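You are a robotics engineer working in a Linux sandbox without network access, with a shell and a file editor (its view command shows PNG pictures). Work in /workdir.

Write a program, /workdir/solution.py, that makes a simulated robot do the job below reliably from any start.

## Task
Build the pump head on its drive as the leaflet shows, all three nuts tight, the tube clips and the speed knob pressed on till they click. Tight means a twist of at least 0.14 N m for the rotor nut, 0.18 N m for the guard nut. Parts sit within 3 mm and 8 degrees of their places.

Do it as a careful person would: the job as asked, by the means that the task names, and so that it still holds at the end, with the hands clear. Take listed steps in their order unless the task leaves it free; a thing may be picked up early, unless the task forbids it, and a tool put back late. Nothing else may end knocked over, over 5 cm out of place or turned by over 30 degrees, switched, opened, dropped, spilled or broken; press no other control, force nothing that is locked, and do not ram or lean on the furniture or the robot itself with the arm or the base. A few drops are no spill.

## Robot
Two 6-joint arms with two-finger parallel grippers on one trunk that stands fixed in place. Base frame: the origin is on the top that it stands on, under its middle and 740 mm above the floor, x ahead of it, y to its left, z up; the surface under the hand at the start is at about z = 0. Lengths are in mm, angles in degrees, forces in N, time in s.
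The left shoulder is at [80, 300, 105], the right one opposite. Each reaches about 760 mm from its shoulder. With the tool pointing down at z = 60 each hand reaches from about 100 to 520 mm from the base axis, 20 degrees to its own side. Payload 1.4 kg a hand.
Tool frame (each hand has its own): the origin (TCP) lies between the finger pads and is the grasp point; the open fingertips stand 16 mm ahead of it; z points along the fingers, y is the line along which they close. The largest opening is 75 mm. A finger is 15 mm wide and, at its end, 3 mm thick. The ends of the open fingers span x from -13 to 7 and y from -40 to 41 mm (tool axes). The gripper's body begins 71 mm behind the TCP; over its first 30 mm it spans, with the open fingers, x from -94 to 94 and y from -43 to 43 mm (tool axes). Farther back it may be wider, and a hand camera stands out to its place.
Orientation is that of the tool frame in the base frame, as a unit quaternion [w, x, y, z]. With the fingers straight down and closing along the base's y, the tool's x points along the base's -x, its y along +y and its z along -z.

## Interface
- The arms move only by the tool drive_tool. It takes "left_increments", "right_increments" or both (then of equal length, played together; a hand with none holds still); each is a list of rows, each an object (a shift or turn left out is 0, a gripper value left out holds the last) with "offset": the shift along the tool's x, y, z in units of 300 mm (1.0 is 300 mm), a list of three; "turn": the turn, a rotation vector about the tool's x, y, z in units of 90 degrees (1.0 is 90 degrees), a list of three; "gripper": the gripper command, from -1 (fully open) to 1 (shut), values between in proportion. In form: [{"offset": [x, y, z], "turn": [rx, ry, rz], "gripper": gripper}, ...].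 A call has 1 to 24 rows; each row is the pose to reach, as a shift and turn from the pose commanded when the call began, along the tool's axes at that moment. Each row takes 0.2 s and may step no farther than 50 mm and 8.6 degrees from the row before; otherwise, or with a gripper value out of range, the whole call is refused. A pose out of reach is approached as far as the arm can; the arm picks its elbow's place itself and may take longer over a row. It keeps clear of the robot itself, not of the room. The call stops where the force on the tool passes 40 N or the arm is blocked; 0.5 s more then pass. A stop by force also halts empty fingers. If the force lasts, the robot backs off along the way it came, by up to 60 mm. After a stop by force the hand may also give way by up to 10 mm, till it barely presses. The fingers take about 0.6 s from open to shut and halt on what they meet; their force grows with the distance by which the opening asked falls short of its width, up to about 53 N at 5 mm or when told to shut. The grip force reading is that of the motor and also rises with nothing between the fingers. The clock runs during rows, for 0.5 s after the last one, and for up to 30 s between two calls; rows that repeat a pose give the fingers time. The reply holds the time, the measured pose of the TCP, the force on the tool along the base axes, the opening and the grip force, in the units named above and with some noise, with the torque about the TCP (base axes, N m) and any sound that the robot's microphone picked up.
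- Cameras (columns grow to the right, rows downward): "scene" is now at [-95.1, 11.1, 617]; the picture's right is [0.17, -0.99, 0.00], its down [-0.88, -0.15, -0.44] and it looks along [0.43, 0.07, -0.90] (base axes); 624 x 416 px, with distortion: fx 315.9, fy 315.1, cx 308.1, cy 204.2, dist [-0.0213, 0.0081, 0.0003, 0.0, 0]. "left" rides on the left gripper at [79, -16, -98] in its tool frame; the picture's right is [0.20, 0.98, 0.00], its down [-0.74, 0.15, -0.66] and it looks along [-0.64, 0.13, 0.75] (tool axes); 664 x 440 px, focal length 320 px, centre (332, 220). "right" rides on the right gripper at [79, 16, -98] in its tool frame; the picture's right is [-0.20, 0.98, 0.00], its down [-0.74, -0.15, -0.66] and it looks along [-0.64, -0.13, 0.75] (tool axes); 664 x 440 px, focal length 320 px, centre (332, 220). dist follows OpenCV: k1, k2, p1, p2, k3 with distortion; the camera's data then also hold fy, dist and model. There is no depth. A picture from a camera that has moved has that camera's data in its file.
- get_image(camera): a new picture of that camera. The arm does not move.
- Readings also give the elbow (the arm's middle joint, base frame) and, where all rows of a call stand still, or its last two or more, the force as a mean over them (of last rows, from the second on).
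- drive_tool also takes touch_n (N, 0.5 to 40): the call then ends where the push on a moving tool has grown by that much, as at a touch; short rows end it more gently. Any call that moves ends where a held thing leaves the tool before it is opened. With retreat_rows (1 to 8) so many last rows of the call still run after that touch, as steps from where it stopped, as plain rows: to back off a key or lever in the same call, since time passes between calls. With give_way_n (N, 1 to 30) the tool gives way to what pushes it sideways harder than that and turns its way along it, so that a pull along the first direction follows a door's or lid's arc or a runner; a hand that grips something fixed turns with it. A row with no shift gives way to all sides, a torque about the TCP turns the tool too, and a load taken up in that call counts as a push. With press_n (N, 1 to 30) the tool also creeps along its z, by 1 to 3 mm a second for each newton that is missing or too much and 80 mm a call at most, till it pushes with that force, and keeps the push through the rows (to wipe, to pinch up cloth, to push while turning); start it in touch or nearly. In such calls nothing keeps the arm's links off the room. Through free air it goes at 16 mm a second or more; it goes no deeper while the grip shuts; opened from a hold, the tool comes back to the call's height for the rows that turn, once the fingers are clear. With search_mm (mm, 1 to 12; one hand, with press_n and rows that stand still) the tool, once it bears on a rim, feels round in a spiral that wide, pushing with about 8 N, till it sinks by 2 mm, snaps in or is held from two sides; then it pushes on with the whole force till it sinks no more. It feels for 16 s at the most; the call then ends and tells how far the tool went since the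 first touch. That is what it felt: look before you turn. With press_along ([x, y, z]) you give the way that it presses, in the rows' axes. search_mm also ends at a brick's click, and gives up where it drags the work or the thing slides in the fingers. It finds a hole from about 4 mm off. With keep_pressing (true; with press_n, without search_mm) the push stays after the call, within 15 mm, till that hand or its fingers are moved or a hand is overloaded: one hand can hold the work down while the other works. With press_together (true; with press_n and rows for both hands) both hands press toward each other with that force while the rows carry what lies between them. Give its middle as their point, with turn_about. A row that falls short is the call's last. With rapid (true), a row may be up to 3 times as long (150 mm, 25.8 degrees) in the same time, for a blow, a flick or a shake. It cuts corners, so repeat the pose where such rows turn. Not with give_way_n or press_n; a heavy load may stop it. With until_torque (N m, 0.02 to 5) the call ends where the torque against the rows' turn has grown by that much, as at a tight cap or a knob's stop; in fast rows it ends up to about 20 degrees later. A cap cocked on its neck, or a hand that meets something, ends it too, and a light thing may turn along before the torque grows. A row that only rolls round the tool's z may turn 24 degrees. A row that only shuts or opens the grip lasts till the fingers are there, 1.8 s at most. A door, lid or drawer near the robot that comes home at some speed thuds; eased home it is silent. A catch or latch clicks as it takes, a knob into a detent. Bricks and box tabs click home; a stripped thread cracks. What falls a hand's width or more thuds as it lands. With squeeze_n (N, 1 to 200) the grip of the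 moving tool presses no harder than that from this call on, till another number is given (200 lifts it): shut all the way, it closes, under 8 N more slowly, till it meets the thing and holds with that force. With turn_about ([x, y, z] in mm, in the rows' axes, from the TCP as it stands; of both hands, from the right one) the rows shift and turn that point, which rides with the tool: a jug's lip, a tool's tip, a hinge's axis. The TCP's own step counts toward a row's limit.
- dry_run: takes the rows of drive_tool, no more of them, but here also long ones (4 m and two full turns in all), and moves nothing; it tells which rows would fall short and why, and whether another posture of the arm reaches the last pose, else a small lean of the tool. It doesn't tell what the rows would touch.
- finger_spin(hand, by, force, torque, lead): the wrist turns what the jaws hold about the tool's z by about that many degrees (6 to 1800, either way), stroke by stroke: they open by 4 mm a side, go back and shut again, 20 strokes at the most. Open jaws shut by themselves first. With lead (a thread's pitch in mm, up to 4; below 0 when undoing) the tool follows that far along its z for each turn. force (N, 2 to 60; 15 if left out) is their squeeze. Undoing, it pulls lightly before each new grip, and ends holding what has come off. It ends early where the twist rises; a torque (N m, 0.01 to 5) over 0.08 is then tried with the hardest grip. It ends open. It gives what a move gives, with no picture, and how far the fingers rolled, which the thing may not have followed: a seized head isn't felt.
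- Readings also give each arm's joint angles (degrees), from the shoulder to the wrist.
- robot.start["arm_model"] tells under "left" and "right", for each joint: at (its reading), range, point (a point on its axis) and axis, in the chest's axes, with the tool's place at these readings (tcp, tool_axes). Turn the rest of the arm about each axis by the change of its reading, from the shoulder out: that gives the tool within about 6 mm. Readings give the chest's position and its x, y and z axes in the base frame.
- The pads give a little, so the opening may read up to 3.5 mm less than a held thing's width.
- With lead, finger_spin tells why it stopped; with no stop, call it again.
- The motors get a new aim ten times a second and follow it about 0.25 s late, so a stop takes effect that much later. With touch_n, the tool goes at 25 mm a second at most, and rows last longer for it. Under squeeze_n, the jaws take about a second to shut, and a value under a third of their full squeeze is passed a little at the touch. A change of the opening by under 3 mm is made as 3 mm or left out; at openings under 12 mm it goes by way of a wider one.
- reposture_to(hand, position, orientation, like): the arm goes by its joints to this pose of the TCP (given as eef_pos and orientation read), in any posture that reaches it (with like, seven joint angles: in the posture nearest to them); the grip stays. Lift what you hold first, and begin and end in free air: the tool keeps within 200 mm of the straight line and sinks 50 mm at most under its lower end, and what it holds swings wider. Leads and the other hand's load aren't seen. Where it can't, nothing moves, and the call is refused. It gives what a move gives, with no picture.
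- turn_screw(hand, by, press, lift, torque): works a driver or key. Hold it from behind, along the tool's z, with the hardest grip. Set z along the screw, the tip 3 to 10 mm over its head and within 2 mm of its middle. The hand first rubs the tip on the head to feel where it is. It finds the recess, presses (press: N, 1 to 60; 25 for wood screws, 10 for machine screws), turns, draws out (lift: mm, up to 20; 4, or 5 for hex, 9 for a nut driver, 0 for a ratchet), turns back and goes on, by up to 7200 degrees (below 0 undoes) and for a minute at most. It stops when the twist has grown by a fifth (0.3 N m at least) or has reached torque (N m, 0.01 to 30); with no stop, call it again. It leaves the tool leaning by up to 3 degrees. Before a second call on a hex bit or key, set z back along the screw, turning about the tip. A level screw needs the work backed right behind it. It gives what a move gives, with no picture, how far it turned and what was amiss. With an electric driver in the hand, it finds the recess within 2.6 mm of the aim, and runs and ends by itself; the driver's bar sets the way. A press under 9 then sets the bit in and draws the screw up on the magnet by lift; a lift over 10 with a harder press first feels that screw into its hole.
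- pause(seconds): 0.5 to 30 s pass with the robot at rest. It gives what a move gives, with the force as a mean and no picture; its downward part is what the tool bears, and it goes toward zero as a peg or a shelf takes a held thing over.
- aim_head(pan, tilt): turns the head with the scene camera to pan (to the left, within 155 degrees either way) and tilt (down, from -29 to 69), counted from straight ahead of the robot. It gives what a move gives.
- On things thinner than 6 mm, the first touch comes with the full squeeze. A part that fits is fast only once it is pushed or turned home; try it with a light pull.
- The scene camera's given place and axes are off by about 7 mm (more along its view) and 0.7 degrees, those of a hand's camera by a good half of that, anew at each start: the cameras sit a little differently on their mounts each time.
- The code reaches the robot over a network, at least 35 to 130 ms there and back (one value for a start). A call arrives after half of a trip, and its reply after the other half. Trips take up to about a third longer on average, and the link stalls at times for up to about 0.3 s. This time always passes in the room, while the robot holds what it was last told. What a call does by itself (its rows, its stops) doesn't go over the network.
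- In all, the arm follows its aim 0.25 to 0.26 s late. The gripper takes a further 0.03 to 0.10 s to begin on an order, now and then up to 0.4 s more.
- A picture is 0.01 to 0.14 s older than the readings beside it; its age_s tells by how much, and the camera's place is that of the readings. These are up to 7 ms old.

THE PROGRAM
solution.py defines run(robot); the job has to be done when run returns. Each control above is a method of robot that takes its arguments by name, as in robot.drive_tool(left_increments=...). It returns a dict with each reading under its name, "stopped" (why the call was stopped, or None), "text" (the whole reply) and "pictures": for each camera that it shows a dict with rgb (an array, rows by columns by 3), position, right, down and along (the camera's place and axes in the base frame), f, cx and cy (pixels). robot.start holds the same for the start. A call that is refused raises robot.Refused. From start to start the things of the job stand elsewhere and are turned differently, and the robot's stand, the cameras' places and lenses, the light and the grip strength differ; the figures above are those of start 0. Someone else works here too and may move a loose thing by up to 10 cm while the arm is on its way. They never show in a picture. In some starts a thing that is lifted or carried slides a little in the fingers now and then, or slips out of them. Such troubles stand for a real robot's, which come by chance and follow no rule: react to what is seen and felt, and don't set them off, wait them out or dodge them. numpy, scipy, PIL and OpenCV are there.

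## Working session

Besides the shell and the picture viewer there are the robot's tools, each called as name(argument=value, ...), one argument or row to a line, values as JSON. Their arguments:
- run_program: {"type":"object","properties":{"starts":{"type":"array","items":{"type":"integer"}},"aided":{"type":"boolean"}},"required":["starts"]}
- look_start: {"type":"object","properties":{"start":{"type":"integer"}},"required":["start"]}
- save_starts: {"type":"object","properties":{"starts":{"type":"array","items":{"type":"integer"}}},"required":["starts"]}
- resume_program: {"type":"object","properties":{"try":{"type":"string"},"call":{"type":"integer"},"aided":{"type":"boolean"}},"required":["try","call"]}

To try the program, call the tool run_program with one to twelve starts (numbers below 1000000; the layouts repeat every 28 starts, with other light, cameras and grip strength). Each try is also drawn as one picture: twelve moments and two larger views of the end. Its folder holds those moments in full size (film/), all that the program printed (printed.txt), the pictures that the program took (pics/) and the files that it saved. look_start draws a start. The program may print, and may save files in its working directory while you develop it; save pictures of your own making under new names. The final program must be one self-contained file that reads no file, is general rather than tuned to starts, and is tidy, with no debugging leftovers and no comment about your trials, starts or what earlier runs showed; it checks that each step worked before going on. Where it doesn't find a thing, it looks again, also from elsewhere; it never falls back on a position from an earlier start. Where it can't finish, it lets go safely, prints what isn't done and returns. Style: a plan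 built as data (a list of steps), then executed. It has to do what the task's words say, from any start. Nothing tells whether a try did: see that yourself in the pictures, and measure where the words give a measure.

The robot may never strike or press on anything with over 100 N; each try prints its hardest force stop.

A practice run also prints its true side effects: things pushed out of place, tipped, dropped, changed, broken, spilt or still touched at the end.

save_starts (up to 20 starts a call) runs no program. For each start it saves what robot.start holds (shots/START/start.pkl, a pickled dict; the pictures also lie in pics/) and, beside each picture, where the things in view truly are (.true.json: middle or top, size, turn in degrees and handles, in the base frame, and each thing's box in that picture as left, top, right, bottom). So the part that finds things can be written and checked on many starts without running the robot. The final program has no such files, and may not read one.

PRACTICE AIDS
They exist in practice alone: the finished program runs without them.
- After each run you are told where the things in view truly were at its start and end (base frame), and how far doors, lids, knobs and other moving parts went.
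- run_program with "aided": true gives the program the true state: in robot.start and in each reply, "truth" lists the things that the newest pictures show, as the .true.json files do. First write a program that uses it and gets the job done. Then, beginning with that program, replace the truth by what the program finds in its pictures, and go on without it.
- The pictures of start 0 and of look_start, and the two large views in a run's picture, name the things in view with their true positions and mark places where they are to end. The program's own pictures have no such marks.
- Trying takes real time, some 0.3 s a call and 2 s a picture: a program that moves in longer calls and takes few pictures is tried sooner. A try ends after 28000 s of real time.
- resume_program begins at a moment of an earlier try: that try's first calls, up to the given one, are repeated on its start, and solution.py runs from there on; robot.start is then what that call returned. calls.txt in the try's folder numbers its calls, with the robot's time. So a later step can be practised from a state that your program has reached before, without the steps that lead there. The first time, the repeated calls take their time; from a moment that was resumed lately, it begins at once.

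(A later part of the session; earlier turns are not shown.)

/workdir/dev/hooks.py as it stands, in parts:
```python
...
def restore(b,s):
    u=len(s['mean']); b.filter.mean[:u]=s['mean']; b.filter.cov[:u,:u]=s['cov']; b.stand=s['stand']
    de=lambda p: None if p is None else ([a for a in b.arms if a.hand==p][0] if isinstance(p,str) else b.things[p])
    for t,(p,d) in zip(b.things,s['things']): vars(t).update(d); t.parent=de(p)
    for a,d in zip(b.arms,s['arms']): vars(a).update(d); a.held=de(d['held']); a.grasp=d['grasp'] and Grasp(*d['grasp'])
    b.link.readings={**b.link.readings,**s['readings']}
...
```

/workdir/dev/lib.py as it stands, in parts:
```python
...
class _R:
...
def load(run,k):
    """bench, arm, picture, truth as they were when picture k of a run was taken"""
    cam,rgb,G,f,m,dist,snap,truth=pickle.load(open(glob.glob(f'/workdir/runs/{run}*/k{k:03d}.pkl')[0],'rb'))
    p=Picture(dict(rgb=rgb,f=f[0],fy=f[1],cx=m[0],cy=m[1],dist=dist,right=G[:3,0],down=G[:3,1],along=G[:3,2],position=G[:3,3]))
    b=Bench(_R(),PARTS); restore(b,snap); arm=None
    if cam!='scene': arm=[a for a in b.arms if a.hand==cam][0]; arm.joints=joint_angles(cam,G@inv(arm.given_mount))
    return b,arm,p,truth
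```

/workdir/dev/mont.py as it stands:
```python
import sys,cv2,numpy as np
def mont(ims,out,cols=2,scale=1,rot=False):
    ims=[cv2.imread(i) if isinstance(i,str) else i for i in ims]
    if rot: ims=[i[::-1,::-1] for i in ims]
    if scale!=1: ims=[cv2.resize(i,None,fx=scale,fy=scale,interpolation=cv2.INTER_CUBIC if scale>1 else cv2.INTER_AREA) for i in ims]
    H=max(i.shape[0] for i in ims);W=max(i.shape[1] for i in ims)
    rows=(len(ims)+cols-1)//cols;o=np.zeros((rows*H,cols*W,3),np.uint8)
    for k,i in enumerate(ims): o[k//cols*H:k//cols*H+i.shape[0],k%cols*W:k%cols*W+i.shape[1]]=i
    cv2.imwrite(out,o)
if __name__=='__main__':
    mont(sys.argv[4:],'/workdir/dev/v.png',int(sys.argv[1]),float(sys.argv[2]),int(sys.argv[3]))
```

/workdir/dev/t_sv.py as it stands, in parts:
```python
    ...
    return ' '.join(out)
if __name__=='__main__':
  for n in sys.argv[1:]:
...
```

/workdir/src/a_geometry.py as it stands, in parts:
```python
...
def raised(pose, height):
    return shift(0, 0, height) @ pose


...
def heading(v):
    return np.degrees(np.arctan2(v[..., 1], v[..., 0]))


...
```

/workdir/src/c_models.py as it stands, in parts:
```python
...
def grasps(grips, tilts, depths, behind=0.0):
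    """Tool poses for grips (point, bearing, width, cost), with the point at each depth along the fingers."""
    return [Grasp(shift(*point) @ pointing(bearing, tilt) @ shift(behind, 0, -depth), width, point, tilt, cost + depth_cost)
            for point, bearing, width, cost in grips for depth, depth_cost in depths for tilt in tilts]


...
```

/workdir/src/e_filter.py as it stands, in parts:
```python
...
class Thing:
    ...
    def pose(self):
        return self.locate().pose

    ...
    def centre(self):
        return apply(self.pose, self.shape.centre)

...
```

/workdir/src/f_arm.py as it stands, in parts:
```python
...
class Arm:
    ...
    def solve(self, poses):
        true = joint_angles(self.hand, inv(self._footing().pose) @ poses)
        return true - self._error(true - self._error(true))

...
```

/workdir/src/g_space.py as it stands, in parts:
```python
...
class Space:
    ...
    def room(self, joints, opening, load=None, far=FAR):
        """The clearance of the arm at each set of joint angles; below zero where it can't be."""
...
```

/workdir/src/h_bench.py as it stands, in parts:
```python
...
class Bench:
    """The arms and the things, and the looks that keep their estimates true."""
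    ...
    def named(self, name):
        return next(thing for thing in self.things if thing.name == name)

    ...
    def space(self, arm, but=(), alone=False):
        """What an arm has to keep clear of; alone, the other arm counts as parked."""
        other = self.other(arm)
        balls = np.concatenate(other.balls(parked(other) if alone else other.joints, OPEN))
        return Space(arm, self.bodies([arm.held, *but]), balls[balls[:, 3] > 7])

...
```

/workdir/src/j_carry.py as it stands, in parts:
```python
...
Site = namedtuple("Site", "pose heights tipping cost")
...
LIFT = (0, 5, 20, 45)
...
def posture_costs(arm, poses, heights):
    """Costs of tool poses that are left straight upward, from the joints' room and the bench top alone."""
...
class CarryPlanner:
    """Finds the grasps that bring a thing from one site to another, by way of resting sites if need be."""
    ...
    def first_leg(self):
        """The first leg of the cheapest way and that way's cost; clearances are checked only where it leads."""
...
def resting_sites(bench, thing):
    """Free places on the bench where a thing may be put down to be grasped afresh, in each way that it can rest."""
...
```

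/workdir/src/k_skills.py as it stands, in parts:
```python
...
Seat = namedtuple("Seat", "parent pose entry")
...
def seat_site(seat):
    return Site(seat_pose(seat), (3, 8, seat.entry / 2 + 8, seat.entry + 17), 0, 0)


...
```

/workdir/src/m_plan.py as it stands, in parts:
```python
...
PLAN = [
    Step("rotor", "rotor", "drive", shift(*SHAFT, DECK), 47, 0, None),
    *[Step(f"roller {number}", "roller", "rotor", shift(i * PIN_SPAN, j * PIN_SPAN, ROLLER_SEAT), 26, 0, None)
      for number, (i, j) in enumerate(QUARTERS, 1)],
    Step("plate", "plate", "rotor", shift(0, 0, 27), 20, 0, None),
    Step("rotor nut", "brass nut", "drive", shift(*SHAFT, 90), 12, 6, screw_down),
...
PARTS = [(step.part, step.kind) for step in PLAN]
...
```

```bash
cd /workdir/dev; cat > t_ng.py <<'EOF'
from lib import *
def cp(run,name='end'):
    b=Bench(_R(),PARTS); restore(b,pickle.load(open(glob.glob(f'/workdir/runs/{run}*/cp_{name}.pkl')[0],'rb'))[2]); return b
import lib; from lib import _R
def why(b,t,site,gap=3):
    out=[]
    for arm in b.arms:
        sp=b.space(arm,[t],alone=True); best=[]
        P=site.pose@t.kind.turns[:,None]@np.array([g.pose for g in t.kind.grasps]); pc=posture_costs(arm,P,site.heights); n=0; top=(-99,)
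        for j,g in enumerate(t.kind.grasps):
            ok=np.isfinite(pc[:,j])
            if ok.any():
                J=arm.solve(raised(P[ok,j][None],np.array(site.heights,float)[:,None])); room=sp.room(J,min(g.width+2*gap,75),far=10).min(0); n+=(room>0.6).sum()
                top=max(top,(round(float(room.max()),1),g.tilt,round(float(pc[ok,j][room.argmax()]))))
        out.append(f'{arm.hand}: posture ok {np.isfinite(pc).sum()} free {n} best {top}')
    return ' | '.join(out)
if __name__=='__main__':
  for a in sys.argv[1:]:
    run,name=a.split(':'); name=name.replace('_',' '); b=cp(run); t=b.named(name); s=[s for s in PLAN if s.part==name][0]; site=seat_site(Seat(b.named(s.parent),s.pose,s.entry))
    print(run,name,t.centre.round(),'drive',b.drive.pose[:2,3].round(),heading(b.drive.pose[:3,0]).round(),'leaflet',b.leaflet.known and b.leaflet.pose[:2,3].round())
    print('   take',why(b,t,Site(t.pose,LIFT,0,0))); print('   seat',why(b,t,site))
    t0=time.time(); leg,c=CarryPlanner(b,t,[Site(t.pose,LIFT,0,0),*resting_sites(b,t),site]).first_leg(); print('   plan',round(c,1),leg and (leg.arm.hand,t.kind.grasps[leg.grasp][1:],leg.site.pose[:3,3]),round(time.time()-t0,1))
EOF
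python t_ng.py 015_start140:plate 015_start145:rotor 015_start161:rotor 015_start147:blue_clip 015_start153:blue_clip 015_start157:roller_4
```

```text
015_start140 plate [122. 221.   4.] drive [364.  59.] 92.0 leaflet [517.  91.]
   take left: posture ok 32 free 0 best (-1.6, -10, 2) | right: posture ok 7 free 0 best (-1.1, 40, 6)
   seat left: posture ok 27 free 27 best (6.2, 10, 33) | right: posture ok 24 free 24 best (6.1, 40, 3)
   plan inf None 0.7
015_start145 rotor [239. 131.  16.] drive [357. -37.] -90.0 leaflet [498. -16.]
   take left: posture ok 13 free 0 best (0.2, 0, 0) | right: posture ok 3 free 0 best (-0.6, -10, 27)
   seat left: posture ok 24 free 13 best (3.2, 20, 1) | right: posture ok 24 free 13 best (3.2, 20, 2)
   plan inf None 0.3
015_start161 rotor [178. 322.  17.] drive [392. 137.] 74.0 leaflet [514.  77.]
   take left: posture ok 30 free 0 best (-15.2, -20, 3) | right: posture ok 0 free 0 best (-99,)
   seat left: posture ok 51 free 35 best (5.0, 0, 16) | right: posture ok 9 free 4 best (2.5, 30, 2)
   plan inf None 0.4
015_start147 blue clip [ 675. -216.    8.] drive [351. -20.] -56.0 leaflet [457.  46.]
   take left: posture ok 0 free 0 best (-99,) | right: posture ok 0 free 0 best (-99,)
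   seat left: posture ok 79 free 68 best (10.0, 30, 4) | right: posture ok 80 free 63 best (10.0, 30, 2)
   plan inf None 1.9
015_start153 blue clip [ 272. -397.    7.] drive [336. -50.] 93.0 leaflet [482. -53.]
   take left: posture ok 0 free 0 best (-99,) | right: posture ok 37 free 12 best (5.6, 90, 1)
   seat left: posture ok 27 free 14 best (10.0, 30, 3) | right: posture ok 70 free 59 best (10.0, 30, 2)
   plan inf None 2.4
015_start157 roller 4 [216.  43.  11.] drive [397. 105.] -81.0 leaflet [514.  90.]
   take left: posture ok 754 free 0 best (-1.8, 50, 6) | right: posture ok 648 free 0 best (-2.3, 40, 38)
   seat left: posture ok 747 free 188 best (9.8, 0, 26) | right: posture ok 162 free 25 best (3.5, 40, 6)
   plan inf None 9.4
```

```bash
cd /workdir/dev; last(){ ls ../runs/015_start$1/o*.jpg | tail -1; }; python mont.py 3 0.34 0 $(last 140) $(last 145) $(last 161) $(last 147) $(last 153) $(last 157)
```

```text
(no output)
```

View /workdir/dev/v.png

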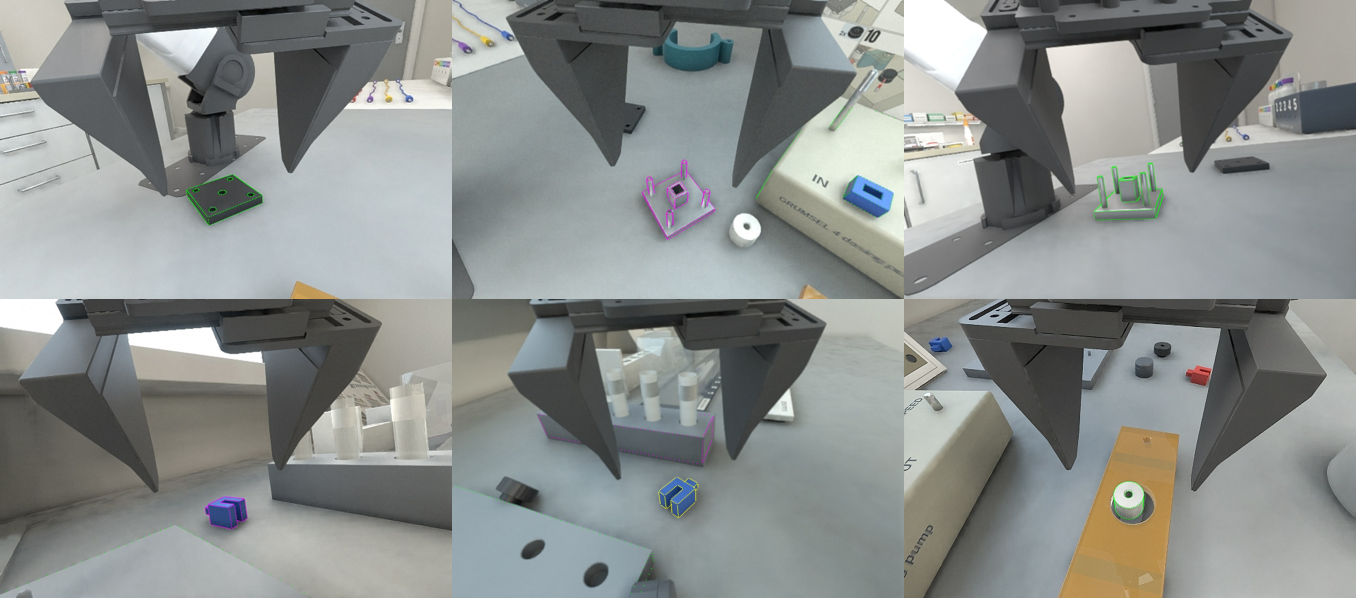

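```bash
cd /workdir && ls && wc -l src/* && cat build.sh
```

```text
build.sh
dev
pics
runs
shots
solution.py
src
start0
   184 src/a_geometry.py
   135 src/b_shape.py
   235 src/c_models.py
   172 src/d_vision.py
   168 src/da_survey.py
   159 src/e_filter.py
   231 src/f_arm.py
   119 src/g_space.py
   379 src/h_bench.py
   124 src/j_carry.py
   502 src/k_skills.py
    70 src/m_plan.py
  2478 total
#!/bin/bash
# build.sh [tail.py]: with a tail, a development build
cd /workdir; cat src/*.py > solution.py
if [ -n "$1" ]; then cat dev/hooks.py dev/base.py $1 >> solution.py; fi
python -c "import ast;ast.parse(open('solution.py').read())" && wc -l solution.py
```

```bash
cd /workdir && cat src/a_geometry.py src/b_shape.py
```

```text
"""Builds the dosing pump's head on its drive.

The head camera surveys the bench, the hand cameras fit models of the parts to their edges, and a Kalman filter
learns from these fits how far the arms' readings lie from the truth. Lengths are in mm, angles in degrees.
"""
import itertools
import re
from collections import namedtuple
from functools import lru_cache

import cv2
import numpy as np
from scipy.sparse.csgraph import dijkstra
from scipy.spatial import ConvexHull
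from scipy.spatial.transform import Rotation

# ---------------------------------------------------------------- geometry

norm = np.linalg.norm
inv = np.linalg.inv
UP = np.array([0.0, 0.0, 1.0])


def unit(v):
    return v / np.maximum(norm(v, axis=-1, keepdims=True), 1e-9)


def spin(axis, angle):
    """Poses turned about a coordinate axis, one for each angle."""
    angle = np.radians(angle)
    i, j = (axis + 1) % 3, (axis + 2) % 3
    pose = np.zeros(np.shape(angle) + (4, 4))
    pose[..., axis, axis] = pose[..., 3, 3] = 1
    pose[..., i, i] = pose[..., j, j] = np.cos(angle)
    pose[..., j, i] = np.sin(angle)
    pose[..., i, j] = -np.sin(angle)
    return pose


def rot_x(angle):
    return spin(0, angle)


def rot_y(angle):
    return spin(1, angle)


def rot_z(angle):
    return spin(2, angle)


def shift(x, y, z):
    pose = np.zeros(np.broadcast(x, y, z).shape + (4, 4)) + np.eye(4)
    pose[..., 0, 3], pose[..., 1, 3], pose[..., 2, 3] = x, y, z
    return pose


def raised(pose, height):
    return shift(0, 0, height) @ pose


def frame(axes, origin):
    pose = np.eye(4)
    pose[:3, :3], pose[:3, 3] = axes, origin
    return pose


def from_twist(twist):
    """The pose for a shift and a rotation vector."""
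    return frame(Rotation.from_rotvec(twist[3:], degrees=True).as_matrix(), twist[:3])


def to_twist(pose):
    turn = Rotation.from_matrix(pose[..., :3, :3].reshape(-1, 3, 3)).as_rotvec(degrees=True)
    return np.concatenate([pose[..., :3, 3], turn.reshape(pose.shape[:-2] + (3,))], axis=-1)


def adjoint(pose):
    """Carries twists from a pose's own frame to the frame that it is given in."""
    axes, matrix = pose[:3, :3], np.zeros((6, 6))
    matrix[:3, :3] = matrix[3:, 3:] = axes
    matrix[:3, 3:] = np.radians(np.cross(pose[:3, 3], axes.T).T)
    return matrix


def apply(pose, points):
    return np.asarray(points, float) @ np.swapaxes(pose[..., :3, :3], -1, -2) + (
        pose[..., None, :3, 3] if pose.ndim > 2 else pose[:3, 3])


def blend(start, end, share):
    """The pose a share of the straight way from start to end."""
    return start @ from_twist(to_twist(inv(start) @ end) * share)


def gap(a, b):
    """Distance and angle between two poses."""
    twist = to_twist(inv(a) @ b)
    return norm(twist[..., :3], axis=-1), norm(twist[..., 3:], axis=-1)


def angle_between(a, b):
    return np.degrees(np.arccos(np.clip(np.sum(unit(a) * unit(b), axis=-1), -1, 1)))


def heading(v):
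    return np.degrees(np.arctan2(v[..., 1], v[..., 0]))


def wrap(angle, period=360):
    return (angle + period / 2) % period - period / 2


# ---------------------------------------------------------------- arm kinematics

SIDE = {"left": 1, "right": -1}
DOWN = rot_y(180)
UPPER_ARM, FOREARM, WRIST_DROP, TOOL_OFFSET = 264.0, (245.0, 60.0), 74.0, (44.0, 0.0, 166.3)
JOINT_AXES = (2, 1, 1, 1, 0, 2)
JOINT_LOW = np.array([-148.0, -88.0, -59.0, -178.0, -88.0, -118.0])
JOINT_HIGH = np.array([148.0, 118.0, 85.0, -2.0, 88.0, 118.0])
LINK_MASSES = ((1, (0, 0, 130), 1.0), (2, (130, 0, 40), 1.0), (3, (20, 0, -40), 0.45), (4, (0, 0, -30), 0.4),
               (5, (0, 0, -80), 0.75))


def arm_base(hand):
    return np.array([60.0, 300.0 * SIDE[hand], 105.0])


def link_frames(hand, joints):
    """The frames behind the six joints and, last, the tool's."""
    links = (arm_base(hand), (20, 0, 0), (0, 0, UPPER_ARM), (FOREARM[0], 0, FOREARM[1]), (0, 0, -WRIST_DROP),
             (0, 0, 0))
    frames, pose = [], np.eye(4)
    for i, (link, axis) in enumerate(zip(links, JOINT_AXES)):
        pose = pose @ shift(*link) @ spin(axis, joints[..., i])
        frames.append(pose)
    return frames + [pose @ DOWN @ shift(*TOOL_OFFSET)]


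def tool_pose(hand, joints):
    return link_frames(hand, joints)[-1]


def joint_angles(hand, pose):
    """Joint angles for tool poses, with the elbow up; NaN where the arm is too short."""
    roll = pose @ inv(DOWN @ shift(*TOOL_OFFSET))
    wrist = roll[..., :3, 3] - arm_base(hand)
    swing = heading(wrist)
    local = rot_z(-swing) @ roll
    pitch = np.arctan2(local[..., 0, 2], local[..., 2, 2])
    lean = np.arcsin(np.clip(-local[..., 1, 2], -1, 1))
    twist = np.arctan2(local[..., 1, 0], local[..., 1, 1])
    out = np.hypot(wrist[..., 0], wrist[..., 1]) - 20 + WRIST_DROP * np.sin(pitch)
    up = wrist[..., 2] + WRIST_DROP * np.cos(pitch)
    forearm = np.hypot(*FOREARM)
    cosine = (out ** 2 + up ** 2 - UPPER_ARM ** 2 - forearm ** 2) / (2 * UPPER_ARM * forearm)
    bend = np.arccos(np.where(np.abs(cosine) < 0.998, cosine, np.nan))
    shoulder = np.arctan2(out, up) - np.arctan2(forearm * np.sin(bend), UPPER_ARM + forearm * np.cos(bend))
    elbow = bend - np.arctan2(*FOREARM)
    angles = [np.radians(swing), shoulder, elbow, pitch - shoulder - elbow, lean, twist]
    return np.degrees(np.stack(angles, axis=-1))


def gravity_torques(joints):
    """Rough torques of the arm's own weight on its joints, in N m."""
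    frames = link_frames("left", joints)
    torques = np.zeros(np.shape(joints))
    for link, centre, mass in LINK_MASSES:
        centre = frames[link][..., :3, :] @ np.r_[centre, 1]
        for i in range(1, link + 1):
            moment = np.cross(centre - frames[i][..., :3, 3], -9.81e-3 * mass * UP)
            torques[..., i] += np.sum(moment * frames[i][..., :3, JOINT_AXES[i]], axis=-1)
    return torques


def joint_room(joints):
    """Degrees left to the nearest joint limit."""
    return np.nan_to_num(np.minimum(joints - JOINT_LOW, JOINT_HIGH - joints).min(axis=-1), nan=-99.0)


def pointing(bearing, tilt):
    """The tool's orientation with its camera looking along a bearing and its fingers tilted forward from straight down."""
    return rot_z(bearing) @ rot_y(-np.asarray(tilt, float)) @ DOWN


# ---------------------------------------------------------------- shapes

FACES = 14


def circle_points(x, y, z, radius, angles):
    angles = np.radians(angles)
    return np.stack([x + radius * np.cos(angles), y + radius * np.sin(angles), z + 0 * angles], axis=-1)


def hull_planes(corners):
    """The outward planes of a convex body, padded to a fixed count."""
    planes = ConvexHull(corners).equations
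    planes = planes[np.unique(planes.round(3), axis=0, return_index=True)[1]]
    return np.resize(planes, (FACES, 4))


def moved_solids(solids, pose):
    return solids @ inv(pose)


def hidden(eye, points, solids, swell=0.0):
    """Which points lie behind or inside one of the solids, seen from the eye."""
    if not len(solids) or not len(points):
        return np.zeros(len(points), bool)
    planes = solids.reshape(-1, 4).astype(np.float32)
    outside = (planes[:, :3] @ eye + planes[:, 3] - swell).astype(np.float32).reshape(-1, FACES, 1)
    closing = (planes[:, :3] @ (eye - points).T.astype(np.float32)).reshape(-1, FACES, len(points))
    closing[closing == 0] = 1e-9
    crossing = outside / closing
    enter = np.where(closing > 0, crossing, 0).max(axis=1)
    leave = np.where(closing < 0, crossing, 1).min(axis=1)
    return (enter < leave).any(axis=0)


def hulls_of(bodies):
    """The corners of all the convex solids of shapes with their poses."""
    return [apply(pose, hull) for shape, pose in bodies for hull in shape.hulls]


class Shape:
    """A thing as convex solids, and as the edge samples that a camera may see of it."""

    def __init__(self, spacing=1.5):
        self.spacing = spacing
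        self.solids = np.zeros((0, FACES, 4))
        self.hulls, self.corners = [], np.zeros((0, 3))
        self.creases = np.zeros((0, 7))
        self.rounds = np.zeros((0, 12))
        self.ends = ()

    def solid(self, corners):
        self.solids = np.concatenate([self.solids, hull_planes(corners)[None]])
        self.hulls.append(corners)
        self.corners = np.concatenate(self.hulls)
        return self

    @property
    def centre(self):
        return (self.corners.min(axis=0) + self.corners.max(axis=0)) / 2

    @property
    def radius(self):
        return norm(self.corners - self.centre, axis=1).max()

    def _along(self, start, end):
        start, end = np.asarray(start, float), np.asarray(end, float)
        count = int(np.clip(norm(end - start) / self.spacing, 3, 40))
        shares = (np.arange(count)[:, None] + 1) / (count + 1)
        return start + (end - start) * shares, np.tile(unit(end - start), (count, 1))

    def _crease(self, points, tangents, weight):
        self.creases = np.concatenate([self.creases, np.c_[points, tangents, np.full(len(points), weight)]])
        return self

    def line(self, start, end, weight=1.0):
        return self._crease(*self._along(start, end), weight)

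    def circle(self, x, y, z, radius, weight=1.0, arc=(0, 360)):
        count = int(np.clip(np.radians(arc[1] - arc[0]) * radius / self.spacing, 12, 90))
        angles = arc[0] + (arc[1] - arc[0]) * (np.arange(count) + 0.5) / count
        return self._crease(circle_points(x, y, z, radius, angles), circle_points(0, 0, 0, 1, angles + 90), weight)

    def rectangle(self, x, y, z, width, depth, weight=1.0):
        corners = [(x + i * width / 2, y + j * depth / 2, z) for i, j in ((-1, -1), (1, -1), (1, 1), (-1, 1))]
        for i in range(4):
            self.line(corners[i - 1], corners[i], weight)
        return self

    def rounding(self, start, end, radius, facing=(0, 0, 0), spread=180, weight=1.0):
        """A round surface about an axis, whose outline shows where its normal is within spread of facing."""
        points, tangents = self._along(start, end)
        rest = np.r_[weight, radius, unit(np.array(facing, float)), np.cos(np.radians(spread))]
        self.rounds = np.concatenate([self.rounds, np.c_[points, tangents, np.tile(rest, (len(points), 1))]])
        return self

    def block(self, x, y, width, depth, foot, top):
        return self.solid(np.array(list(itertools.product(
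            (x - width / 2, x + width / 2), (y - depth / 2, y + depth / 2), (foot, top)))))

    def box(self, x, y, width, depth, foot, top, weight=1.0, foot_weight=0.4):
        self.block(x, y, width, depth, foot, top)
        self.rectangle(x, y, top, width, depth, weight).rectangle(x, y, foot, width, depth, foot_weight)
        for i, j in itertools.product((-0.5, 0.5), repeat=2):
            self.line((x + i * width, y + j * depth, foot), (x + i * width, y + j * depth, top), weight)
        return self

    def column(self, x, y, radius, foot, top):
        angles = np.arange(12) * 30.0
        return self.solid(np.concatenate([circle_points(x, y, z, radius, angles) for z in (foot, top)]))

    def rod(self, x, y, radius, foot, top, weight=1.0):
        return self.column(x, y, radius, foot, top).rounding((x, y, foot), (x, y, top), radius, weight=weight)

    def bored(self, top, through):
        """Notes a hole along the z axis, from the foot on."""
        self.ends = ((0, -1, True), (top, 1, through))
        return self

    def edges(self, eye):
        """Points, tangents and weights of the edges and outlines for an eye given in the shape's frame."""
        centres, tangents, weights, radii, facing, limit = np.split(self.rounds, (3, 6, 7, 8, 11), axis=1)
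        toward = eye - centres
        toward -= tangents * np.sum(toward * tangents, axis=1, keepdims=True)
        sine = radii / np.maximum(norm(toward, axis=1, keepdims=True), radii)
        across = np.cross(tangents, unit(toward)) * np.sqrt(1 - sine ** 2)
        samples = [self.creases]
        for side in (1, -1):
            normals = unit(toward) * sine + side * across
            shows = np.sum(normals * facing, axis=1, keepdims=True) >= limit
            samples.append(np.c_[centres + radii * normals, tangents, weights * shows])
        samples = np.concatenate(samples)
        return samples[:, :3], samples[:, 3:6], samples[:, 6]
```

```bash
cd /workdir && cat src/c_models.py
```

```text
# ---------------------------------------------------------------- the things, each in its own frame, foot at z = 0

QUARTERS = list(itertools.product((-1, 1), repeat=2))
DECK = 55.0
SHAFT, SHAFT_TOP, SQUARE_TOP = (-27.5, 10.0), 102.0, 79.0
POST_SPAN, POST_TOP = 64.2, 113.0
STUB, STUB_TOP = (84.8, -40.1), 68.0
SOCKET_SPAN, SOCKET_Y, SOCKET_TOP = 26.05, -52.2, 65.3
PIN_SPAN, PIN_TOP = 18.0, 34.0
ROLLER_SEAT = 8.0
ROTOR_BASE, HUB_TOP, PLATE_HEIGHT, TRACK_HEIGHT, GUARD_HEIGHT, PEG_LENGTH = 7.0, 26.0, 8.0, 37.0, 8.0, 9.2
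BOARD_TOP, GUARD_REST = 14.0, 10.0


def drive_shape():
    shape, bevel = Shape(2.0), 3.5
    x, y, z = 112.5 - bevel, 70 - bevel, DECK - bevel
    shape.block(0, 0, 2 * x + bevel, 2 * y + bevel, 0, z + bevel / 2).block(0, 0, 2 * x, 2 * y, 0, DECK)
    for side in (1, -1):
        shape.rounding((-x, side * y, z), (x, side * y, z), bevel, (0, side, 1), 47)
        shape.rounding((side * x, -y, z), (side * x, y, z), bevel, (side, 0, 1), 47)
        post, socket = (SHAFT[0] + side * POST_SPAN, SHAFT[1]), (SHAFT[0] + side * SOCKET_SPAN, SOCKET_Y)
        shape.rod(*post, 2.85, DECK, POST_TOP).circle(*post, POST_TOP, 2.3, 0.3)
        shape.box(*socket, 21.6, 17.5, DECK, SOCKET_TOP, foot_weight=1).rectangle(*socket, SOCKET_TOP, 10.5, 6.45)
    for i, j in QUARTERS:
        shape.rounding((i * x, j * y, bevel), (i * x, j * y, z), bevel, (i, j, 0), 47)
    shape.box(*SHAFT, 7.6, 7.6, DECK, SQUARE_TOP, 0.5, 0.3)
    shape.rod(*SHAFT, 2.85, SQUARE_TOP, SHAFT_TOP).circle(*SHAFT, SHAFT_TOP, 2.3, 0.3)
    shape.rod(*STUB, 2.9, DECK, STUB_TOP).circle(*STUB, STUB_TOP, 2.3, 0.3).circle(*STUB, DECK, 2.9, 0.3)
    return shape.rectangle(84.7, 30.1, DECK, 40, 20)


def rotor_shape():
    shape = Shape().box(0, 0, 50, 50, 0, ROTOR_BASE).box(0, 0, 13.5, 13.5, ROTOR_BASE, HUB_TOP)
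    for i, j in QUARTERS:
        pin = (i * PIN_SPAN, j * PIN_SPAN)
        shape.rod(*pin, 2.48, ROTOR_BASE, PIN_TOP).circle(*pin, PIN_TOP, 2.0, 0.3)
    return shape.rectangle(0, 0, HUB_TOP, 9.1, 9.1)


def plate_shape():
    shape = Shape().box(0, 0, 50, 50, 0.3, PLATE_HEIGHT - 0.3, foot_weight=1).circle(0, 0, PLATE_HEIGHT - 0.3, 3.4, 0.5)
    for i, j in QUARTERS:
        shape.circle(i * PIN_SPAN, j * PIN_SPAN, PLATE_HEIGHT - 0.3, 2.85, 0.5)
    return shape


def roller_shape():
    shape = Shape(1.2).rod(0, 0, 11, 0.4, 17.6)
    for z in (0.4, 17.6):
        shape.circle(0, 0, z, 11).circle(0, 0, z, 2.7)
    return shape


def nut_shape():
    shape = Shape(1.2).rod(0, 0, 13.3, 6, 16).rod(0, 0, 7.5, 0, 6).circle(0, 0, 0, 7.5).bored(16, True)
    return shape.circle(0, 0, 16, 13.3).circle(0, 0, 6, 13.3).circle(0, 0, 16, 3.35).circle(0, 0, 0, 3.35)


def knob_shape():
    shape = Shape(1.2).rod(0, 0, 12.65, 0, 17.5).column(0, 0, 11.5, 0, 19.3).bored(19.3, False)
    return shape.circle(0, 0, 19.3, 11.5).circle(0, 0, 17.5, 12.65, 0.6).circle(0, 0, 0, 12.65).circle(0, 0, 0, 3.2)


def clip_shape():
    width, depth, slot, floor, top = 19.5, 15.3, 6.2, 15.6, 29.6
    shape = Shape(1.2).box(0, 0, 9.6, 5.4, 0.2, PEG_LENGTH, foot_weight=1).block(0, 0, width, depth, PEG_LENGTH, floor)
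    shape.rectangle(0, 0, PEG_LENGTH, width, depth)
    for side in (1, -1):
        prong = (side * (width + slot) / 4, 0, (width - slot) / 2, depth)
        shape.block(*prong, floor, top).rectangle(*prong[:2], top, *prong[2:])
        shape.line((-slot / 2, side * depth / 2, floor), (slot / 2, side * depth / 2, floor))
    for i, j in QUARTERS:
        shape.line((i * width / 2, j * depth / 2, PEG_LENGTH), (i * width / 2, j * depth / 2, top))
        shape.line((i * slot / 2, j * depth / 2, floor), (i * slot / 2, j * depth / 2, top))
    return shape


def track_shape():
    shape, arc, inner, outer, top = Shape(2.0), (-39.7, 219.7), 39.9, 51.0, TRACK_HEIGHT - 0.2
    angles = np.linspace(*arc, 19)
    for i in range(18):
        shape.solid(np.concatenate([circle_points(0, 0, z, radius, angles[i:i + 2])
                                    for z in (0, top) for radius in (inner + 0.3, outer)]))
    for radius in (inner, outer):
        shape.circle(0, 0, top, radius, 1, arc).circle(0, 0, 0.2, radius, 0.6, arc)
    shape.rounding((0, 0, 0), (0, 0, top), outer, (0, 1, 0), 130)
    for end in arc:
        face = [circle_points(0, 0, z, radius, end) for z, radius in ((0, inner), (top, inner), (top, outer), (0, outer))]
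        for i in range(4):
            shape.line(face[i - 1], face[i])
    for side, middle in ((1, 0), (-1, 180)):
        x = side * POST_SPAN
        shape.rod(x, 0, 8.9, 0, top).block(side * 54, 0, 10, 10, 0, top).circle(x, 0, top, 3.6)
        shape.circle(x, 0, top, 8.9, 1, (middle - 145, middle + 145)).circle(x, 0, 0.2, 8.9, 0.6)
    return shape


def guard_shape():
    shape, top = Shape(2.0), GUARD_HEIGHT
    for side in (1, -1):
        shape.block(side * 47.6, 0, 60.8, 56, 0, top).block(0, side * 22.6, 40, 10.8, 0, top)
        shape.circle(side * POST_SPAN, 0, top, 3.4, 0.6)
    for i, j in QUARTERS:
        shape.line((i * 78, j * 28, 0), (i * 78, j * 28, top), 0.5)
    return shape.rectangle(0, 0, top, 156, 56).rectangle(0, 0, 0, 156, 56, 0.7).circle(0, 0, top, 17.1)


def leaflet_shape():
    face = np.array([(0, -210, 12), (0, 210, 12), (138, 210, 273), (138, -210, 273)], float)
    shape = Shape(6.0).solid(np.concatenate([face, face * (1, 1, 0)]))
    for i in range(4):
        shape.line(face[i - 1], face[i])
    return shape


def board_shape():
    shape = Shape(3.0).box(0, 0, 136, 184, 0, BOARD_TOP)
    for x, y in itertools.product((-46, 0, 46), (-69, -23, 23, 69)):
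        shape.column(x, y, 2.5, BOARD_TOP, BOARD_TOP + 7)
    return shape


def rack_shape():
    shape = Shape(3.0).box(0, 0, 46, 196, 0, 30).block(0, 0, 19, 171, 30, 80)
    for y in range(-76, 77, 38):
        shape.circle(0, y, 79, 7.5, 0.5).circle(0, y, 30, 8.5, 0.5)
    return shape


Grasp = namedtuple("Grasp", "pose width point tilt cost")
Rest = namedtuple("Rest", "turn period tipping cost")
Kind = namedtuple("Kind", "shape turns grasps rests squeeze colour")
ROUND = rot_z(np.arange(0, 360, 15))


def grasps(grips, tilts, depths, behind=0.0):
    """Tool poses for grips (point, bearing, width, cost), with the point at each depth along the fingers."""
    return [Grasp(shift(*point) @ pointing(bearing, tilt) @ shift(behind, 0, -depth), width, point, tilt, cost + depth_cost)
            for point, bearing, width, cost in grips for depth, depth_cost in depths for tilt in tilts]


def resting(shape, turn):
    """The pose of a turned shape that stands on z = 0 with its centre over the origin."""
    centre = apply(turn, shape.centre)
    return shift(-centre[0], -centre[1], -apply(turn, shape.corners)[:, 2].min()) @ turn


def part_kinds():
    steep, around = range(-20, 51, 10), range(-180, 180, 10)
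    quarters, halves = rot_z([0, 90, 180, 270]), rot_z([0, 180])
    shallow, small = ((12.5, 1), (11, 0), (9.5, 0)), ((6, 0), (10, 2), (14, 6))
    upright, overturned, on_side = Rest(np.eye(4), 0, 30, 0), Rest(rot_y(180), 0, 30, 0), Rest(rot_y(90), 360, 20, 4)
    across_wall = [(turn, 45.3, 12.8, abs(turn) / 12) for turn in (0, -20, 20, -40, 40)] + [(turn, 55.7, 34.8, 0) for turn in (-90, 90)]
    wall = [(circle_points(0, 0, TRACK_HEIGHT, radius, 90 + turn), turn + back, width, cost)
            for turn, radius, width, cost in across_wall for back in (0, 180)]
    clip_grips = [((0, 0, 20), 90, 20, 0), ((0, 0, 20), 0, 16, 1)]
    end_on = [Grasp(shift(0, 0, 15) @ rot_x(90) @ pointing(0, tilt) @ shift(0, 0, -8), 30, (0, 0, 15), tilt, 5)
              for tilt in around]
    nut = (ROUND, grasps([((0, 0, 10), 0, 26.6, 0)], around, small),
           [upright._replace(tipping=20), overturned, on_side._replace(tipping=10), Rest(rot_y(43), 360, 0, None),
            Rest(rot_y(65), 360, 0, None)], 20)
    return {
        "rotor": Kind(rotor_shape(), quarters, grasps([((0, 0, 4.5), 0, 50, 0)], steep, shallow),
                      [Rest(np.eye(4), 90, 0, 0)], 35, "metal"),
        "plate": Kind(plate_shape(), quarters, grasps([((0, 0, 5), 0, 50, 0)], steep, shallow),
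                      [Rest(np.eye(4), 90, 0, 0)], 30, "black"),
        "track": Kind(track_shape(), rot_z([0]), grasps(wall, range(0, 41, 10), ((-2, 0),), 5.6),
                      [Rest(np.eye(4), 360, 0, 0)], 45, "teal"),
        "guard": Kind(guard_shape(), halves, grasps([((x, 0, 4), 0, 56, abs(x) / 4) for x in (0, -15, 15)], steep,
                                                    ((7, 0), (10, 1), (13, 3))), [Rest(np.eye(4), 180, 0, 0)], 40, "orange"),
        "roller": Kind(roller_shape(), np.concatenate([ROUND, ROUND @ shift(0, 0, 18) @ rot_y(180)]),
                       grasps([((0, 0, 10), 0, 22, 0)], around, small), [upright, on_side._replace(period=180)], 20, "white"),
        "brass nut": Kind(nut_shape(), *nut, "brass"),
        "black nut": Kind(nut_shape(), *nut, "black"),
        "knob": Kind(knob_shape(), ROUND, grasps([((0, 0, 11), 0, 26, 0)], around, small),
                     [upright, overturned, on_side], 25, "black"),
        **{f"{colour} clip": Kind(clip_shape(), halves, grasps(clip_grips, around, small) + end_on,
                                  [Rest(rot_x(90), 360, 20, 0), Rest(rot_y(90), 360, 20, 2), Rest(rot_x(180), 180, 0, None),
                                   Rest(np.eye(4), 180, 0, 8)], 25, colour) for colour in ("blue", "red")},
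    }


KINDS = part_kinds()
KINDS.update({name: Kind(shape, None, [], [Rest(np.eye(4), period, 0, 0)], 0, colour) for name, shape, period, colour in (
    ("drive", drive_shape(), 360, "cream"), ("leaflet", leaflet_shape(), 360, "paper"),
    ("board", board_shape(), 180, "slate"), ("rack", rack_shape(), 180, "steel"))})

GUARD_STAND = Shape().block(0, 0, 90, 12, -GUARD_REST, 0).block(-45, 0, 14, 62, -GUARD_REST, 0).block(45, 0, 14, 62, -GUARD_REST, 0)
FINGER_EDGES = (((-42.0, 1.55, -27.5), (-6.1, -0.4, 12.45)), ((-6.1, -0.4, 12.45), (6.4, -0.54, 12.9)),
                ((6.5, 2.5, 14.2), (6.3, 7.2, -10.9)), ((6.4, 7.9, -14.0), (6.4, 20.8, -44.4)))
FINGER_PIECES = (((-6.5, -0.5, 13), (6.5, -0.5, 13), (-6.5, 2.5, 14), (6.5, 2.5, 14),
                  (-29, 1, -13), (6.5, 1, -13), (-29, 7.5, -13), (6.5, 7.5, -13)),
                 ((-29, 1, -13), (6.5, 1, -13), (-29, 7.5, -13), (6.5, 7.5, -13),
                  (-66, 3, -54), (6.5, 3, -54), (-66, 25, -54), (6.5, 25, -54)))


@lru_cache(maxsize=64)
def gripper_shape(opening):
    """What the hand's own camera sees of it, in the tool's frame."""
    shape = Shape().block(-44, 0, 104, 150, -90, -52)
    for side in (1, -1):
        for piece in FINGER_PIECES:
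            shape.solid((np.array(piece) + (0, opening / 2, 0)) * (1, side, 1))
        for edge in FINGER_EDGES:
            shape.line(*(np.array(edge) + (0, opening / 2, 0)) * (1, side, 1))
    return shape


def finger_balls():
    """Balls (x, y, z, radius) that fill the finger on the +y side when the hand is shut."""
    balls = []
    for z in (13.5, 10.5, 7, 3, -1.5, -6.5, -12, -19, -27, -36, -46):
        inner, outer = np.interp(z, (-54, 13), (3, -0.5)), np.interp(z, (-54, -13, 14), (25, 7.5, 2.5))
        radius = (outer - inner) / 2
        far = np.interp(z - radius / 2, (-55, -33, 14), (-96, -49, -6.5))
        count = int((6.5 - far) / (2 * radius + 1)) + 1
        balls += [(x, inner + radius, z, radius) for x in np.linspace(far + radius, 6.8 - radius, count)]
    return np.array(balls)


FINGER_BALLS = finger_balls()
PALM_BALLS = np.array([(x, y, -70, 19) for x in (-80, -56, -32, -8) for y in (-30, 0, 30)]
                      + [(-44, 0, z, 36) for z in (-105, -135, -165)] + [(-85, 0, -100, 20)])
CAMERA_BALLS = np.array([(87, -18, -108, 19), (60, -15, -119, 8), (40, -12, -120, 8), (20, -9, -121, 8)])
LINK_BALLS = {1: np.array([(0, 0, z, 48) for z in (20, 70, 120, 170, 220, 264)]),
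              2: np.array([(x, 0, 60, 40) for x in (40, 90, 140, 190, 245)]),
              3: np.array([(0, 0, -35, 40), (60, 0, -72, 38)])}


def hand_balls(hand, opening):
    fingers = FINGER_BALLS + (0, opening / 2, 0, 0)
    return np.concatenate([fingers, fingers * (1, -1, 1, 1), PALM_BALLS, CAMERA_BALLS * (1, SIDE[hand], 1, 1)])
```

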